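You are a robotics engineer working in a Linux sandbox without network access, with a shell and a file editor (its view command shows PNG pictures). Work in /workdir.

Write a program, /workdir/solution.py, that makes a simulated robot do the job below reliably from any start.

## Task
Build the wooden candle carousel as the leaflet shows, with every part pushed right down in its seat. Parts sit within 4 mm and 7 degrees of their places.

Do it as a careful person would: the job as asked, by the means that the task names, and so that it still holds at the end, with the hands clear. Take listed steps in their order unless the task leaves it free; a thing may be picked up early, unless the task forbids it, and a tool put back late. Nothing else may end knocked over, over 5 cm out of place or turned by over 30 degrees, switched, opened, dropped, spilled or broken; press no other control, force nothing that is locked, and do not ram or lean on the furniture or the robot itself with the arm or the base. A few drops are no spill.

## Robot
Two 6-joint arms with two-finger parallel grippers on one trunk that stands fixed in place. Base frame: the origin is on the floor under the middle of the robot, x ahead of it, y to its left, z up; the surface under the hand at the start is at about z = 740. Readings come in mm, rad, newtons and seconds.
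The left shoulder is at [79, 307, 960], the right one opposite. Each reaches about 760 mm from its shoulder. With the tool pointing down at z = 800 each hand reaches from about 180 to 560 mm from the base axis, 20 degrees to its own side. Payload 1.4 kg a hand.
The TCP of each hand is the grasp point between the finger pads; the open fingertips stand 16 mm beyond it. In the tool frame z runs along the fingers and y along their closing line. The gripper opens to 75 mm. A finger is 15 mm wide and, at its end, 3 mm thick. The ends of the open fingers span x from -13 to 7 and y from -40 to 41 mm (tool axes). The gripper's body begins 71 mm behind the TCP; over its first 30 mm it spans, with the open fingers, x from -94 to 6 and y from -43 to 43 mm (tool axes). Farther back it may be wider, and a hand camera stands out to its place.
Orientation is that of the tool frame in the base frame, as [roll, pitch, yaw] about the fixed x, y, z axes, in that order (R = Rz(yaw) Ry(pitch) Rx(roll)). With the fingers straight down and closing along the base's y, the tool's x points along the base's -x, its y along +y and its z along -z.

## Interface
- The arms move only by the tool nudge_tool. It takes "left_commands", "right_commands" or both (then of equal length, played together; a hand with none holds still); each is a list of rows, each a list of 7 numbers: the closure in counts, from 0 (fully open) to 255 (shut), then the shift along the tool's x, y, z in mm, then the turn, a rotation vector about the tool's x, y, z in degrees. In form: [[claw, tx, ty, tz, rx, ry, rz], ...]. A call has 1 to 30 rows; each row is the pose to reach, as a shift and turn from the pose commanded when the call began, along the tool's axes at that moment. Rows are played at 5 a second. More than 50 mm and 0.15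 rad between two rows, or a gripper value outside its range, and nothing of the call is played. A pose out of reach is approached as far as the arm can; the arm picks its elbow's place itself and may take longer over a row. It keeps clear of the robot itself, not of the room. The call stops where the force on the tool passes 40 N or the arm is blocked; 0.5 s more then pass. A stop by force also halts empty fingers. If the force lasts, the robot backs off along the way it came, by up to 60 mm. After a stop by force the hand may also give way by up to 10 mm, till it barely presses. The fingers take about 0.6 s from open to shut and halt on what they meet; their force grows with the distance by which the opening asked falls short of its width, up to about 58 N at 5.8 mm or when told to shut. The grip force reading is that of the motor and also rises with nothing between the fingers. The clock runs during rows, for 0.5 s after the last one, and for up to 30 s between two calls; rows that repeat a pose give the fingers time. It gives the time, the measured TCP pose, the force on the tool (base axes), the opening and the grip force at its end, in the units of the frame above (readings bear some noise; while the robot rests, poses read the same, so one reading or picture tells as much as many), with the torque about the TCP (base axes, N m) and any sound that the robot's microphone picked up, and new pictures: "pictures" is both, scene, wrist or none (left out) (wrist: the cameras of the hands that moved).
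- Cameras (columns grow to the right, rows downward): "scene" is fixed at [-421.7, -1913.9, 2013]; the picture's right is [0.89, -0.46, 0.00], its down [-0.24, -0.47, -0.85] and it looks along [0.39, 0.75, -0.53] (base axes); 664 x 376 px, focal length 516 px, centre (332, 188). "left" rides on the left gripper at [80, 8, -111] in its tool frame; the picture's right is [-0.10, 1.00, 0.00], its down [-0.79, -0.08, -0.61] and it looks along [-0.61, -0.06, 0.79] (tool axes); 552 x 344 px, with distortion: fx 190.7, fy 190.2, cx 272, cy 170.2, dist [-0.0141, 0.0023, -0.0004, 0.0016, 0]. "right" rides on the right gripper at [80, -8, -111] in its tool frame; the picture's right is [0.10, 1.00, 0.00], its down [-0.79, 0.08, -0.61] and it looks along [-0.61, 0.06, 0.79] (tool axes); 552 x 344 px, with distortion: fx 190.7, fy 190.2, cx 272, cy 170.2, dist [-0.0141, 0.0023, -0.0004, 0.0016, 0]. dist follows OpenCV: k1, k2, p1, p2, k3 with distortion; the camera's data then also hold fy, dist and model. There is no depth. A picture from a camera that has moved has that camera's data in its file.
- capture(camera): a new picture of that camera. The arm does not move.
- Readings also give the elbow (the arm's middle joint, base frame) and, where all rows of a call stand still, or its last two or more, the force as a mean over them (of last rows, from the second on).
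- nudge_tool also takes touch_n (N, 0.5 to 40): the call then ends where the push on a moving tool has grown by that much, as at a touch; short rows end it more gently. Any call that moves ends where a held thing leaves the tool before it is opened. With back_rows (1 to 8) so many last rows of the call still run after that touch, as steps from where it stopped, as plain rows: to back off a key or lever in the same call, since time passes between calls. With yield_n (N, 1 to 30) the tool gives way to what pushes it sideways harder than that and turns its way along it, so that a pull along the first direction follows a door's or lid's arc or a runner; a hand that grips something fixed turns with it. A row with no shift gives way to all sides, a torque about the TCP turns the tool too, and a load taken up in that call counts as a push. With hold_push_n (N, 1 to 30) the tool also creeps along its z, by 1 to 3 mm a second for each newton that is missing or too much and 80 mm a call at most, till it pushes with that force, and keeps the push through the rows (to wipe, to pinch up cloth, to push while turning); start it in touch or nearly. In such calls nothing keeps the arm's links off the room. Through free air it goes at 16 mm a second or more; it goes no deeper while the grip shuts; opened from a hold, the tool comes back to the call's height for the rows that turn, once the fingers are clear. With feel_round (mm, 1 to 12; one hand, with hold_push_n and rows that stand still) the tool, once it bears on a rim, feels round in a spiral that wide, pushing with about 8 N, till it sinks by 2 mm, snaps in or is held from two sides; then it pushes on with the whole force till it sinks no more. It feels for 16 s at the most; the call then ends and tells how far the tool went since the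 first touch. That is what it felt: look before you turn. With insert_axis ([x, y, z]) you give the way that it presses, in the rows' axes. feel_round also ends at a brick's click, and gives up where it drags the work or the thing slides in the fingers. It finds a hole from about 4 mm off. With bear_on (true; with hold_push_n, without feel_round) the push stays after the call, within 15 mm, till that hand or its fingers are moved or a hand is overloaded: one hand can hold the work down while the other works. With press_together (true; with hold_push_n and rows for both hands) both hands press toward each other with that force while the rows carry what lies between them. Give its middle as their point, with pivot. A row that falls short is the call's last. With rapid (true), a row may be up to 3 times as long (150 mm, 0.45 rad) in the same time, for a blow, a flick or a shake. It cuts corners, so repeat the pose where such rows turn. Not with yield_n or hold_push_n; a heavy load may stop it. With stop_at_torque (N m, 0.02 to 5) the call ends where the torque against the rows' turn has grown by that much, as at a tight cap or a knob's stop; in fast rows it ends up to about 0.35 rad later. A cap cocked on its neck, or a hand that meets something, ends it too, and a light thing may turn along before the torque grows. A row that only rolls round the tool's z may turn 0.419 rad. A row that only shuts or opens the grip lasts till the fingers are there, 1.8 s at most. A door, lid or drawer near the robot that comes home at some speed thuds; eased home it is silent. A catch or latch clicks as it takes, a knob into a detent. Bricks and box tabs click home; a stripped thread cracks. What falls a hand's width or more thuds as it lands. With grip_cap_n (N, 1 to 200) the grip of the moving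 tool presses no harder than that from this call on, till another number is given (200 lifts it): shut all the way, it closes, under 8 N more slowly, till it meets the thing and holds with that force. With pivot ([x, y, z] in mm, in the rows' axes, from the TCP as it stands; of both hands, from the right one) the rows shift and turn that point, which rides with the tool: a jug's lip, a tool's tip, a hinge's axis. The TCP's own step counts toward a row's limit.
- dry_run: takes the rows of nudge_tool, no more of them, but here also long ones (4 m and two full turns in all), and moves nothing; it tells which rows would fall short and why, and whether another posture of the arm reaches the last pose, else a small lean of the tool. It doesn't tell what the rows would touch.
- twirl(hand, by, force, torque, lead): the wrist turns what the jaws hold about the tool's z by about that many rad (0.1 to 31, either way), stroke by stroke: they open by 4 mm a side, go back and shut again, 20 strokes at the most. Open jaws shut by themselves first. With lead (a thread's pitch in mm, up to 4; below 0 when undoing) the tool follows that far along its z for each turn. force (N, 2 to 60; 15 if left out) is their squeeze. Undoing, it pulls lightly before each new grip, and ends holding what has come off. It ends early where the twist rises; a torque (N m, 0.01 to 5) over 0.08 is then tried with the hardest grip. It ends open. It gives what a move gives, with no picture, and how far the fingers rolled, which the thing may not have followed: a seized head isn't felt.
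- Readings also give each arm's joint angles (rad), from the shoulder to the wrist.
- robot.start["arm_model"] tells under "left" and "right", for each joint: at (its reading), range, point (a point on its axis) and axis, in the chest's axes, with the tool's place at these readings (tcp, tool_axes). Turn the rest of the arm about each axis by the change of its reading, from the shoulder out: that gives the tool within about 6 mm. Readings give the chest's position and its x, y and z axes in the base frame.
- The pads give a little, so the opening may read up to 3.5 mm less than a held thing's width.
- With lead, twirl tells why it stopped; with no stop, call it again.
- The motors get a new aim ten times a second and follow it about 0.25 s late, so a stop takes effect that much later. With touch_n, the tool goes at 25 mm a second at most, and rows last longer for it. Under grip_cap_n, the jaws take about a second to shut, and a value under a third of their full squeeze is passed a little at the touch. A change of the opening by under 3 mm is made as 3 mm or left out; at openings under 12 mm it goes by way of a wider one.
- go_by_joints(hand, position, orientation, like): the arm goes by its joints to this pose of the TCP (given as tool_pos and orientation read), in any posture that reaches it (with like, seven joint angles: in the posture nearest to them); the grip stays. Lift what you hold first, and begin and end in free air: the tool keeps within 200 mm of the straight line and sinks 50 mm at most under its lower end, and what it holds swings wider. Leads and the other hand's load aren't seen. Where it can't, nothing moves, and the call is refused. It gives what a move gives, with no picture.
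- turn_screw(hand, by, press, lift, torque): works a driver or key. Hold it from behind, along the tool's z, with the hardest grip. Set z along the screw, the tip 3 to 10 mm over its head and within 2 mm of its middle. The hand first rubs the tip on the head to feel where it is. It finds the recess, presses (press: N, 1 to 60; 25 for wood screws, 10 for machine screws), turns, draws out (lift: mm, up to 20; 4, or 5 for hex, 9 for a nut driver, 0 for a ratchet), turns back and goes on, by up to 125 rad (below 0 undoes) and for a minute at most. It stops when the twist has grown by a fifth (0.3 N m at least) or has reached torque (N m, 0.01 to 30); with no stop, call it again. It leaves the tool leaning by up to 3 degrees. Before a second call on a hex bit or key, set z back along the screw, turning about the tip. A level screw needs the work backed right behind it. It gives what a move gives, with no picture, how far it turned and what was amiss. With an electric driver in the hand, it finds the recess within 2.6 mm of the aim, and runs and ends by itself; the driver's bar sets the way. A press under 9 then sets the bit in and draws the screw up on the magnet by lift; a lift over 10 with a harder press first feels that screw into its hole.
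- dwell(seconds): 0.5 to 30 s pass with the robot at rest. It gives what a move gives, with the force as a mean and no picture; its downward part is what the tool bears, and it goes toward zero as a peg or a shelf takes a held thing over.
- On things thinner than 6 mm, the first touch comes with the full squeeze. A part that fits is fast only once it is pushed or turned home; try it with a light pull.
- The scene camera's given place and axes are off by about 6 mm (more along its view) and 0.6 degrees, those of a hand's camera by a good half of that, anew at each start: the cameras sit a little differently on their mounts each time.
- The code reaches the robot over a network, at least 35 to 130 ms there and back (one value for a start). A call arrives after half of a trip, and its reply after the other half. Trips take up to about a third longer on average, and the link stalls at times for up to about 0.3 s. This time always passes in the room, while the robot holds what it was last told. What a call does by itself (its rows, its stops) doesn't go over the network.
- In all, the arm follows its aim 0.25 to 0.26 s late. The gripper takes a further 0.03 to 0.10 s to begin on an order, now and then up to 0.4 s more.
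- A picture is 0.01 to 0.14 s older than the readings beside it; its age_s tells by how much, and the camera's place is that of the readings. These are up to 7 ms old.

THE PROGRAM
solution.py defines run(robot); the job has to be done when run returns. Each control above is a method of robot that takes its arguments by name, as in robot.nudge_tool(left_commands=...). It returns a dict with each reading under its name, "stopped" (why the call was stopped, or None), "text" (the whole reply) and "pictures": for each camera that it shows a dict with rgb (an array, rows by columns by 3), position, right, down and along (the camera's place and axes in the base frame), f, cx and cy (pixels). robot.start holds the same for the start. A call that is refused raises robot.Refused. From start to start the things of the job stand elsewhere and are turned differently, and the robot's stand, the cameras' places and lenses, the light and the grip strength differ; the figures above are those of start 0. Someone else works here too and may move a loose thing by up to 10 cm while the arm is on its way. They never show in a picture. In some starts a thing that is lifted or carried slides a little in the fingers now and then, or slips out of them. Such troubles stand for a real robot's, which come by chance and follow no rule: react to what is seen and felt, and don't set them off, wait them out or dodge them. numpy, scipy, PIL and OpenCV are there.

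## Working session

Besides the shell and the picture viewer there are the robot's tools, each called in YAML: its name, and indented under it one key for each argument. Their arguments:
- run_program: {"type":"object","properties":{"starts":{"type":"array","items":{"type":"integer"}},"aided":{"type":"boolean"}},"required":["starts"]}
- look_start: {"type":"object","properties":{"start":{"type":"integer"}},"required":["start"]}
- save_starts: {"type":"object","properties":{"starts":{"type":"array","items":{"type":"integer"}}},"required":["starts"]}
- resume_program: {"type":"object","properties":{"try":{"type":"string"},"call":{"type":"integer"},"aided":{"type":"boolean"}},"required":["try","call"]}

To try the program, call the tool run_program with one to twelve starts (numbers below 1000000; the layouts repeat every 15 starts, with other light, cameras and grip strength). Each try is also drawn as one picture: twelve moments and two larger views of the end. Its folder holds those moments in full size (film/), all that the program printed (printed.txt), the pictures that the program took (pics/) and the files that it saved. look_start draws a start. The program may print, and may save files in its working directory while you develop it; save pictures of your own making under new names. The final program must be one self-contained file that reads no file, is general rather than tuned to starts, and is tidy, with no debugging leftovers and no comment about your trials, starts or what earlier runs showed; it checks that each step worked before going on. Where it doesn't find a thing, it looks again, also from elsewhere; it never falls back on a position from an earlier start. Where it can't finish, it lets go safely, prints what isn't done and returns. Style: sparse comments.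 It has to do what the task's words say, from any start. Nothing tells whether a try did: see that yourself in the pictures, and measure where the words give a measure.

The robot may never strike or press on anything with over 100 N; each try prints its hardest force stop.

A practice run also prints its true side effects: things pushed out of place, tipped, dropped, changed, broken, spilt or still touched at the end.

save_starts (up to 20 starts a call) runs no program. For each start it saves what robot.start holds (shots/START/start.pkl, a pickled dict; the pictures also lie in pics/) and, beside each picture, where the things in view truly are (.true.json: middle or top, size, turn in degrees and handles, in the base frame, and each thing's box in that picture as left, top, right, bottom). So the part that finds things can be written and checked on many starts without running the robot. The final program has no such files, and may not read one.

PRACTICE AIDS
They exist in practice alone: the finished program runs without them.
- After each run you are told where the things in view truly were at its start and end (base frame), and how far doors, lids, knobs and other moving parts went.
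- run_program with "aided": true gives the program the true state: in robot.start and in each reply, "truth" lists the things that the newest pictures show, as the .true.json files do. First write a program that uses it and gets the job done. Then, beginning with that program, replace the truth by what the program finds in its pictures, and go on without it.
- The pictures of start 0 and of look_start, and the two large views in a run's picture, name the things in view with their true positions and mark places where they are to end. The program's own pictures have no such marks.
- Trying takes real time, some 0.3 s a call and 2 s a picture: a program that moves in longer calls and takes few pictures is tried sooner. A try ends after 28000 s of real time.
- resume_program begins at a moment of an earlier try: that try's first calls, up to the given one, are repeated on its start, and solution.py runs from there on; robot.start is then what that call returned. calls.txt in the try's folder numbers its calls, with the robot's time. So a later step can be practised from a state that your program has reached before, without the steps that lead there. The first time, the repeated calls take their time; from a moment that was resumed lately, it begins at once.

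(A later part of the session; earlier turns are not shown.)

```bash
cd /workdir; cat src/50_grasps.py src/55_plan.py src/60_survey.py src/62_find.py
```

```text
# ---------------------------------------------------------------- grasps

BACK = pose([0, 0, -35])
ALL_ROUND = np.arange(0, 360, 7.5)


def pinches(centres, closings, depths, cost=0.0, tilts=ALL_ROUND):
    """Tool poses with the pads at these depths on the centres, and their costs."""
    y = unit(closings)
    z = unit(np.cross(y, np.where(abs(y[:, 2:]) > 0.9, EX, UP)))
    frames = pose(R=np.stack([np.cross(y, z), y, z], -1))[:, None] @ turn(EY, (90 - np.array(tilts)) * DEG)
    G = np.array([pose(c) @ frames @ pose([(d - 8) / -6, 0, -d]) for d in depths for c in centres]).reshape(-1, 4, 4)
    return G, np.repeat(cost + 0.012 * np.maximum(np.array(depths) - 4, 0) ** 2, len(G) // len(depths))


def about(axis, first, rolls, leans=(0,)):
    """Both senses of the directions that first takes when it leans toward axis and rolls about it."""
    near = np.concatenate([rotation(np.outer(rolls, axis) * DEG) @ (first * np.cos(a * DEG) + axis * np.sin(a * DEG))
                           for a in leans])
    return np.r_[near, -near]


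def rod(heights, depths, cost=0.0, leans=(0,), tilts=ALL_ROUND):
    return pinches(np.outer(heights, UP), about(UP, EY, range(0, 180, 15), leans), depths, cost, tilts)


def bar(xs, z, closings, depths, cost=0.0):
    return pinches([(x, 0, z) for x in xs], closings, depths, cost)


def grasp_families(part):
    """The grasps that are fit for seating the part, and those that will only carry it."""
    square, askew = np.array([EY, -EY]), (-14, 14)
    if part is CROSSBAR:
        return ([bar((-58, -46, -34, -22, 22, 34, 46, 58), 8, square, (8, 10, 12))],
                [bar((-58, -30, 30, 58), 7, about(EX, EY, range(-20, 21, 10), (-12, 0, 12)), (7, 9, 11, 13), 1)])
    if part is VANE:
        return ([bar((13, 17), 7.5, square, (7, 10))],
                [bar((10, 20), 6.35, about(EX, EY, range(0, 180, 15), (-15, 0, 15)), (4, 9, 12), 1),
                 bar([60], 7.35, about(EX, BLADE[:3, 1], [0], (-10, 0, 10)), (12, 14), 3),
                 bar((60, 76), 7.35, about(EX, BLADE[:3, 2], [0]), (4, 10), 2)])
    if part is HUB:
        return [rod((22, 24), (10, 12))], [rod([33.4], (4, 10), 1, (-25, 0, 25)), rod([7.5], (9, 12), 1)]
    if part is TURNTABLE:
        return [rod((19, 21, 23), (8, 10, 12), tilts=(55.5, 57, 58.5, 60))], [rod((19, 22), (8, 11))]
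    if part is TREE:
        return [rod([29.5], (5, 9)), rod([44.5], (5, 9), 0.7)], [rod([28.5], (6, 11), 1.5, askew)]
    if part is BASE:
        return [rod([29], (9, 11))], []
    heights = {SPINDLE: (110, 130, 150), PILLAR: (62, 78, 94), CANDLE: (38, 46, 54)}[part]
    return [rod(heights, (1, 7, 13))], [rod([part.middle[2]], (7, 13), 1.5, askew)]


def opening_for(width):
    return np.minimum(width + 18, OPEN)


def cheapest(cost, count, scatter=1.0):
    k = np.nonzero(np.isfinite(cost))[0]
    return k[np.argsort(cost[k] + scatter * RANDOM.normal(size=len(k)))[:count]]


def penalty(x, least, ample):
    return np.where(x < least, np.inf, 2 * (np.maximum(ample - x, 0) / (ample - least)) ** 2)


def stretch(arm, T, least):
    """What it would cost the arm to reach T, were there nothing but the table."""
    cost = np.full(T.shape[:-2], np.inf)
    k = (norm(T[..., :2, 3] - arm.points[0, :2]) < 790) & (T[..., 2, 2] < 0.3)
    k[k] = (T[k][:, 2, :3] @ BODY_TIPS.T).min(-1) + T[k][:, 2, 3] > TABLE + 5
    k[k] = arm.ik(T[k])[1] > least - 0.15
    q, slack = arm.solve(T[k])
    cost[k] = penalty(slack, least, 0.3) + 0.5 * (q[:, 4] - np.pi / 2) ** 2 + 0.15 * q[:, 5] ** 2
    return cost


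def crowding(room, T, opening, lift):
    """What it costs to be at T between the things in the room, to back off from there and to rise by lift."""
    cost = np.where(room.fingertips(T, opening) < 1, np.inf, 0)
    for poses in (T, T @ BACK, shifted(T, UP * lift)):
        k = np.isfinite(cost)
        q, slack = room.arm.solve(poses[k])
        tight = penalty(room.fingers(poses[k], opening[k], False), 1, 6)
        tight += penalty(np.minimum(room.body(poses[k]), room.links(q)), 5, 20)
        cost[k] = np.where(slack < 0.02, np.inf, np.maximum(cost[k], tight))
    return cost


@functools.cache
class Grasps:
    """All grasps of a part, as tool poses in its frame."""

    def __init__(self, part):
        exact, rough = grasp_families(part)
        self.part = part
        self.poses, self.cost = (np.concatenate(c) for c in zip(*exact, *rough))
        self.exact = np.arange(len(self.cost)) < sum(len(cost) for _, cost in exact)
        self.width = np.full(len(self.cost), np.nan)

    def squeeze(self, k):
        """Centres the jaws on the part, measures their width and rules out grasps that bear badly."""
        points = np.r_[self.part.surface, self.part.edges[:, :3]].astype(np.float32)
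        k = k[np.isnan(self.width[k])]
        for some in np.array_split(np.sort(k), len(k) // 64 + 1) if len(k) else ():
            G = self.poses[some]
            x, y, z = np.moveaxis(apply(inv(G), near_box(points, G[:, :3, 3], 60)), -1, 0)
            outside = np.max([x - 6.5, z - 16, 0.8 * (np.minimum(-5 + 0.57 * (z - 16), -13 + 0.95 * (z - 2)) - x)], 0)
            firm, touched = (np.stack([np.where(on_pad, s * y, -99).max(1) for s in (1, -1)], -1)
                             for on_pad in ((outside < -2) & (z > -18), outside < 1.2))
            G, width = G @ pose(np.outer(firm @ [0.5, -0.5], EY)), firm.sum(1)
            good = ((touched - firm).max(1) < 1.8) & (width > 2) & (width < OPEN - 10)
            good &= least_gap(BODY, G, coarse(self.part, 5)) > 6
            for depth in (0, -12, -24):
                good[good] = least_gap(FINGER, G[good] @ pose([0, 0, depth]), coarse(self.part, 2.5),
                                       opening_for(width[good])) > 2.5
            self.poses[some], self.width[some], self.cost[some] = G, width, np.where(good, self.cost[some], np.inf)

    def at(self, room, place, exact, lift):
        """The grasps with which the arm can take the part from this place, and their costs."""
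        T = place @ self.poses
        cost = np.where((self.exact | (not exact)) & (room.fingertips(T, 20) > 0), self.cost, np.inf)
        cost[np.isfinite(cost)] += stretch(room.arm, T[np.isfinite(cost)], 0.03)
        k = cheapest(cost, 1500, 1.5)
        self.squeeze(k)
        k = k[np.isfinite(self.cost[k])][:700]
        cost = cost[k] + crowding(room.around(place[:3, 3], 380), place @ self.poses[k], opening_for(self.width[k]), lift)
        return k[np.isfinite(cost)], cost[np.isfinite(cost)]

    def pairs(self, room, k, cost, goals, goal_cost, lift, least):
        """The costs of bringing the part to each goal with each of these grasps."""
        T = goals @ self.poses[k, None]
        rough = (cost[:, None] + goal_cost + stretch(room.arm, T, least)).ravel()
        total, tried = np.full(len(rough), np.inf), cheapest(rough, 4000, 1.2)
        for some in np.split(tried, range(800, len(tried), 800)):
            some = some[np.argsort(some % len(goals))]
            total[some] = rough[some] + crowding(room, T.reshape(-1, 4, 4)[some], opening_for(self.width[k[some // len(goals)]]), lift)
            if np.isfinite(total).sum() > 60:
                break
        return total.reshape(len(k), len(goals))

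# ---------------------------------------------------------------- plans

def put_downs(part):
    """Ways to set a part on the table: as it is let go, as it comes to lie, and a cost."""
    if part is VANE:
        lies = resting(part, ON_BLADE)
        return [(resting(part, ON_BLADE + t * (ON_SIDE - ON_BLADE), 8 * t), lies, 2 * t) for t in (0, 0.35, 0.6)]
    ways = [(UP, 0)] * (part not in (PILLAR, SPINDLE)) + [(LYING.get(part), 1)] * (part in LYING)
    return [(resting(part, up), resting(part, up), cost) for up, cost in ways]


class Plan:
    """One arm takes a thing with one grasp to one of some goals."""

    def __init__(self, arm=None, grasps=None, k=None, goal=None, index=None, cost=np.inf):
        self.arm, self.goal, self.index, self.cost = arm, goal, index, cost
        if arm:
            self.k, self.grasp, self.width = k, grasps.poses[k], grasps.width[k]


def carry_plan(rooms, part, place, goals, goal_cost, exact, rise, lift):
    """The best way to bring the part from its place to one of the goals in one go."""
    grasps, best = Grasps(part), Plan()
    for room in rooms:
        if not (norm(goals[:, :2, 3] - room.arm.points[0, :2]) < 760).any():
            continue
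        k, cost = grasps.at(room, place, exact, rise)
        cost = cost + (seating_cost(part, grasps.poses[k]) if exact else 0)
        some = cheapest(cost, max(40000 // len(goals), 60), 1.5)
        total = grasps.pairs(room, k[some], cost[some], goals, goal_cost, lift, 0.1 if exact else 0.04)
        if total.size and total.min() < best.cost:
            i, j = np.unravel_index(total.argmin(), total.shape)
            best = Plan(room.arm, grasps, k[some[i]], goals[j], j, total.min())
    return best


def seating_cost(part, G):
    """The hand's camera should see the end that goes in, and the grip should be near it."""
    tip = apply(inv(G), TIPS.get(part, np.zeros(3)))
    sight = np.arctan2(80 - tip[:, 0], 111 + tip[:, 2]) / DEG
    tilt = np.arctan2(-G[:, 2, 0], -G[:, 2, 2]) / DEG
    return 3 * ramp(-sight, -6, 2) + 0.012 * norm(tip) + ramp(abs(tilt - 42), 12, 45) * 2


TIPS = {VANE: np.array([0, 0, -14.0])}


def seating_grasps(room, part, goals, goal_cost, lift):
    """Some of the best grasps with which the arm could seat the part, and their costs."""
    grasps = Grasps(part)
    cost = np.where(grasps.exact, grasps.cost + seating_cost(part, grasps.poses), np.inf)
    k = cheapest(cost, 700, 2)
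    grasps.squeeze(k)
    k = k[np.isfinite(grasps.cost[k])][:max(40000 // len(goals), 60)]
    cost = grasps.pairs(room, k, cost[k], goals, goal_cost, lift, 0.1).min(1)
    best = cheapest(cost, 50)
    return k[best], cost[best]


def free_spots(room, part, count):
    """Random places on the table where the part would lie clear of all things: as let go, as lying, cost."""
    ways = put_downs(part)
    way = RANDOM.integers(len(ways), size=count)
    spot = pose(np.c_[RANDOM.uniform(230, 620, count), RANDOM.uniform(-640, 640, count), np.zeros(count)])
    spot = spot[np.argsort(spot[:, 1, 3])] @ turn(UP, RANDOM.uniform(0, 2 * np.pi, count))
    let_go, lying, cost = (np.array(c)[way] for c in zip(*ways))
    raised = room.around(np.array([430, 0, TABLE]), 900)
    raised.points = thinned(raised.points[raised.points[:, 2] < TABLE + 200] * [1, 1, 0], 6) + UP * (TABLE + 8)
    cost = cost + penalty(least_gap(part, spot @ lying, raised.points), 12, FAR)
    k = np.isfinite(cost)
    return (spot @ let_go)[k], (spot @ lying)[k], cost[k]


def fetch_plan(rooms, part, place, goals, goal_cost, rise, lift):
    """The best way to set the part down where a grasp that can seat it will be at hand."""
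    grasps = Grasps(part)
    let_go, lying, cost = free_spots(rooms[0], part, 3000)
    onward = np.full(len(cost), 25.0)
    for room in rooms:
        k, seating = seating_grasps(room, part, goals, goal_cost, lift)
        if len(k):
            T = lying[:, None] @ grasps.poses[k]
            total = seating + stretch(room.arm, T, 0.1)
            tried = np.argsort(total, 1)[:, :3]
            good = cheapest(np.take_along_axis(total, tried, 1)[:, -1], 400)
            for j in tried.T:
                good = np.sort(good)
                more = crowding(room, T[good, j[good]], opening_for(grasps.width[k[j[good]]]), 30)
                onward[good] = np.minimum(onward[good], total[good, j[good]] + more)
            onward = np.minimum(onward, 12 + abs(norm(lying[:, :2, 3] - room.arm.points[0, :2]) - 340) / 25)
    cost = cost + onward + norm(lying[:, :3, 3] - place[:3, 3]) / 400
    best = np.union1d(cheapest(cost, 250), cheapest(cost, 150, 8))
    plan = carry_plan(rooms, part, place, let_go[best], cost[best], False, rise, 30)
    plan.lying = lying[best[plan.index]] if plan.arm else None
    return plan

# ---------------------------------------------------------------- survey

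# From the shoulder, outward positive: azimuth, radius, height, tilt, lean, roll.
SURVEY = [(48, 480, 1015, 32, 0, 95), (22, 530, 1010, 41, 12, 105), (-6, 520, 1030, 39, -12, 100), (-34, 540, 1015, 42, 5, 90),
          (-55, 380, 1020, 18, 0, 20), (-30, 290, 1015, 4, -14, -45), (-8, 400, 1070, 28, 10, 0), (12, 240, 1010, -2, 0, 25),
          (45, 320, 1030, 12, 16, -20), (30, 500, 1020, 36, -8, -90), (0, 540, 1010, 41, 10, -105), (-28, 500, 1040, 38, -10, -100),
          (-48, 520, 1015, 38, 0, -80)]


def survey_poses(arm):
    poses = []
    for azimuth, radius, height, tilt, lean, roll in SURVEY:
        azimuth, lean, roll = np.array([azimuth, lean, roll]) * arm.sign * DEG
        spot = [*arm.points[0, :2] + radius * np.array([np.cos(azimuth), np.sin(azimuth)]), height]
        poses.append(pose(spot) @ aimed(azimuth, tilt * DEG) @ turn(EX, lean) @ turn(UP, roll))
    return np.array(poses)


def parked(arm):
    return arm.solve(pose([290, 510 * arm.sign, 1040]) @ aimed(0.7 * arm.sign, 0.3))[0]


def survey(arms):
    """Pictures of the table from well above all things, one arm at a time."""
    views = [arm.view() for arm in arms]
    for arm in arms:
        arm.move(arm.path([arm.q, parked(arm)], 40))
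    for arm in arms:
        for q in arm.solve(survey_poses(arm))[0]:
            arm.move(arm.path([arm.q, q], 40))
            views.append(arm.view())
        arm.move(arm.path([arm.q, parked(arm)], 40))
    return views

# ---------------------------------------------------------------- finding things

CELL = 2.0
LEVELS = np.array([1, 7, 13, 19, 25, 31, 38, 46, 56])
BARE = 4
SEATED = np.array([1.2, 1.2, 0.8, 0.015, 0.015, 0.03])
EASE = {TREE: 1.3}  # dark on dark shows fewer edges


def stances(part, usual):
    """How a part may lie: as it usually does, or as it may after a fall."""
    if part is VANE and usual:
        return [resting(part, up, above) for up, lifts in ((ON_BLADE, (0, 8)), (ON_SIDE, (0, 10)), (UP, (0, 11.5))) for above in lifts]
    if part is VANE:
        ups = [(0.15, 0.99, 0), (0, 0.72, -0.69), (0, 0.27, -0.96), (0.2, -0.3, 0.9), (-0.1, -0.85, 0.5), ON_BLADE, ON_SIDE]
        return [resting(part, up, above) for up in ups for above in (4, 20)]
    lying = [LYING[part]] if part in LYING else []
    if usual:
        return [resting(part, up) for up in [UP] * (part is not SPINDLE) + lying]
    others = {CROSSBAR: [UP, EY], HUB: [UP, (1, 0, -1.6)], TURNTABLE: [UP, (1, 0, -2)]}.get(part, lying)
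    return [resting(part, up, above) for up in others for above in (0, 20)]


@functools.cache
def leeway(part):
    return np.array([4, 4, 4, 0.22, 0.13, 0.07] if part is VANE else [3.5, 3.5, 0.5, 0.004, 0.004, 3.5 / part.radius])


def warps(view, low, size, levels):
    """For each level, the pixels that show the cells of a map, and how well."""
    axes = [a + (4 * np.arange(n // 4) + 1.5) * CELL for a, n in zip(low, size)]
    for level in levels:
        P = np.stack(np.meshgrid(*axes, TABLE + level, indexing="ij"), -1)[:, :, 0]
        yield (cv2.resize(a.astype(np.float32), size[::-1]) for a in (view.project(P), view.sight(P)))


class Relief:
    """The views laid over each other as seen from above, level by level: their colours and edges."""

    def __init__(self, views, low, high):
        self.views, self.low = views, np.array(low, float)
        self.size = tuple(int(n) * 4 for n in np.ceil((high - self.low) / (4 * CELL)))
        self.maps = np.zeros((len(LEVELS), *self.size, 7), np.float16)
        for k, level in enumerate(LEVELS):
            total, weights = np.zeros((*self.size, 7), np.float32), np.full(self.size, 1e-4, np.float32)
            for view in views:
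                (uv, sight), = warps(view, self.low, self.size, [level])
                x, y, w, h = cv2.boundingRect((sight > 0.15).astype(np.uint8))
                if w and h:
                    part = np.s_[y:y + h, x:x + w]
                    weight = cv2.erode(sight[part], np.ones((7, 7))) ** 3
                    rgb, colours = (cv2.remap(image, uv[part], None, cv2.INTER_LINEAR) for image in (view.rgb, view.colours))
                    total[part] += np.dstack([colours / np.float32(255), edges(rgb, 0.06)]) * weight[..., None]
                    weights[part] += weight
            total /= weights[..., None]
            self.maps[k] = np.dstack([cv2.GaussianBlur(total[..., :5], (0, 0), 0.7), cv2.GaussianBlur(total[..., 5:], (0, 0), 0.9)])

    def cells(self, P):
        return np.round((P[..., :2] - self.low) / CELL).astype(int)

    def erase(self, part, T):
        """Takes a known thing out of the maps."""
        for corners in part.hulls:
            P = apply(T, corners)
            rim, inner = cv2.convexHull(self.cells(P)[:, ::-1].astype(np.int32)), np.zeros(self.size, np.uint8)
            cv2.fillConvexPoly(inner, rim, 1)
            edge = cv2.polylines(inner * 0, [rim], True, 1, 3) > 0
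            for level, maps in zip(TABLE + LEVELS, self.maps):
                if level < P[:, 2].max() + 10:
                    maps[edge, 5:] *= 0.25
                if level < P[:, 2].max() - 2 + 12 * (part is VANE):
                    maps[inner > 0] = 0

    def candidates(self, part, rest, centre, reach):
        """The best yaw and score of each likely place of a part that rests like this."""
        eye = apply(inv(rest), UP * 1e4)
        rows = part.outline(eye)
        rows = rows[~part.hides(eye, rows[:, :3]) & (rows[:, 10] < 2) & (apply(rest, rows[:, :3])[:, 2] < TABLE + 62)]
        rows = rows[RANDOM.permutation(len(rows))[:96]]
        P, along, out = apply(rest, rows[:, :3]), rows[:, 3:6] @ rest[:3, :3].T, rows[:, 6:9] @ rest[:3, :3].T
        normal = unit(np.cross(along, UP))
        normal *= np.sign((normal * out).sum(1))[:, None]
        level, colour = abs(P[:, 2:] - TABLE - LEVELS).argmin(1), rows[:, 9].astype(int)
        own = self.maps[int(np.median(level)), :, :, np.bincount(colour).argmax()] > 0.35
        spots = np.argwhere(cv2.dilate(own.astype(np.uint8), np.ones((9, 9)))[::2, ::2]) * 2
        spots = spots[(abs(spots * CELL + self.low - centre[:2]) < reach).all(1)]
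        upright = abs(rest[2, 2]) > 0.99
        turns = 1 if not upright else part.turns or 1e3
        yaws = np.linspace(0, 2 * np.pi / turns, int(2 * np.pi / turns * norm(P[:, :2]).max() / 4.5) + 1, endpoint=False)
        flat, strides = self.maps.ravel(), np.array([self.size[1], 1]) * 7
        first, scores = (spots @ strides).astype(np.int32)[:, None], np.zeros((len(yaws), len(spots)))
        for score, R in zip(scores, rotation(np.outer(yaws, UP))):
            n = normal @ R.T
            terms = [(0, 5, n[:, 1] ** 2 - n[:, 0] ** 2), (0, 6, 2 * n[:, 0] * n[:, 1]), (-3, colour, 0.35 + 0 * level),
                     (4, colour, -0.12 + 0 * level)]
            where = np.stack([np.round((P @ R.T + n * d)[:, :2] / CELL).astype(int) @ strides + level * self.maps[0].size + channel
                              for d, channel, _ in terms], 1).astype(np.int32)
            weight = np.stack([w for *_, w in terms], 1).astype(np.float32)
            k = np.arange(len(spots))
            for count in (16, len(P)):
                found = flat.take(first[k] + where[:count].ravel(), mode="clip") @ weight[:count].ravel() / min(count, len(P))
                score[k], k = found * (count == len(P)), k[np.argsort(-found)[:len(k) // 12 + 60]]
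        order = np.argsort(-scores, axis=None)[:1200]
        yaw, spot = np.unravel_index(order, scores.shape)
        return pose(np.c_[spots[spot] * CELL + self.low, 0 * spot]) @ turn(UP, yaws[yaw]) @ rest, scores.ravel()[order]

    def guesses(self, part, rests, centre, reach, count):
        places, scores = (np.concatenate(c) for c in zip(*(self.candidates(part, rest, centre, reach) for rest in rests)))
        axis = places[:, :3, 0] if part.turns else places[:, :3, 2]
        middles, chosen = apply(places, part.middle), []
        for k in np.argsort(-scores):
            if len(chosen) < count and not any(norm(middles[k] - middles[j]) < 5 + part.radius / 6 and axis[k] @ axis[j] > 0.96
                                               and places[k, :3, 2] @ places[j, :3, 2] > 0.9 for j in chosen):
                chosen.append(k)
        return places[chosen]


def best_views(views, part, T, count):
    sight = np.array([view.sight(apply(T, part.corners[::len(part.corners) // 12 + 1])).mean() for view in views])
    return [views[k] for k in np.argsort(-sight)[:count] if sight[k] > 0.25 * sight.max()]


def twist_spread(part, T, sizes):
    """The covariance of the twist of a part that may shift and turn so much about its middle, along its level axes."""
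    axes = turn(UP, np.arctan2(T[1, 0], T[0, 0]))[:3, :3]
    A = carried(-T[:3, :3] @ part.middle) @ np.kron(np.eye(2), axes) * sizes
    return A @ A.T


def examine(part, T, views, others, sizes, wide=True):
    """The place near T that suits the views best, and how well it does."""
    views, spread = best_views(views, part, T, 5), twist_spread(part, T, sizes)
    if not views:
        return T, 0.0
    others = [(shape, at) for shape, at in others if norm(at[:3, 3] - T[:3, 3]) < shape.radius + 200]
    guess = search([(part, T)], views[:4], others, spread, (2.5, 1.5, 1.5, 0.8, 0.8)) if wide else T
    cameras = np.diag(np.tile(np.r_[[0.3] * 3, [1.2e-3] * 3, 1e-3, 0.1, 0.1] ** 2, len(views)))
    (place,), _, _, seen = align([part], [T], [guess], views, others, block_diag(spread, cameras))
    return place, agreement(seen)[0] * EASE.get(part, 1)


def overlap(a, A, b, B):
    """The share of one part's surface that lies inside the other."""
    if norm(apply(A, a.middle) - apply(B, b.middle)) > a.radius + b.radius:
        return 0.0
    if STORED.get(a, [None])[0] is b and A[2, 2] > 0.99:
        return 0.0
    return (b.gap(apply(inv(B) @ A, coarse(a, 4))) < (3 if a is b else -1.5)).mean()


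def is_supported(part, T, others):
    P = apply(T, coarse(part, 2.5))
    low = P[:, 2].min() - TABLE
    return -3 < low and (low < 3 or any(shape.gap(apply(inv(at), P)).min() < 3 for shape, at in others))


def find(relief, part, count, known, centre, reach):
    """Up to so many parts that aren't yet known: their places, and how well they suit the pictures."""
    found, tried = [], []
    store, seats = STORED.get(part, (None, ()))
    for stage, least in (("stored", 0.5), ("usual", 0.52), ("usual", 0.47), ("fallen", 0.47), ("doubtful", 0.36)):
        if len(found) == count:
            break
        others = known + [(part, T) for T, _ in found]
        if stage == "stored":
            tried += [examine(part, at @ seat, relief.views, others, SEATED, False)
                      for shape, at in known if shape is store for seat in seats]
        elif stage != "doubtful":
            wanted = (count - len(found) + 2) * (5 if part is VANE else 2)
            guesses = relief.guesses(part, stances(part, stage == "usual"), centre, reach, wanted)
            tried += [examine(part, T, relief.views, others, leeway(part)) for T in guesses]
        rated = [(T, score - 0.12 * ramp(norm((T[:3, 3] - centre)[:2]), 400, 600)) for T, score in tried]
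        for T, score in sorted(rated, key=lambda t: -t[1]):
            if (len(found) < count and score > least and all(overlap(part, T, *body) < 0.12 for body in others)
                    and is_supported(part, T, others)):
                found.append((T, score))
                others.append((part, T))
                relief.erase(part, T)
    return found
```

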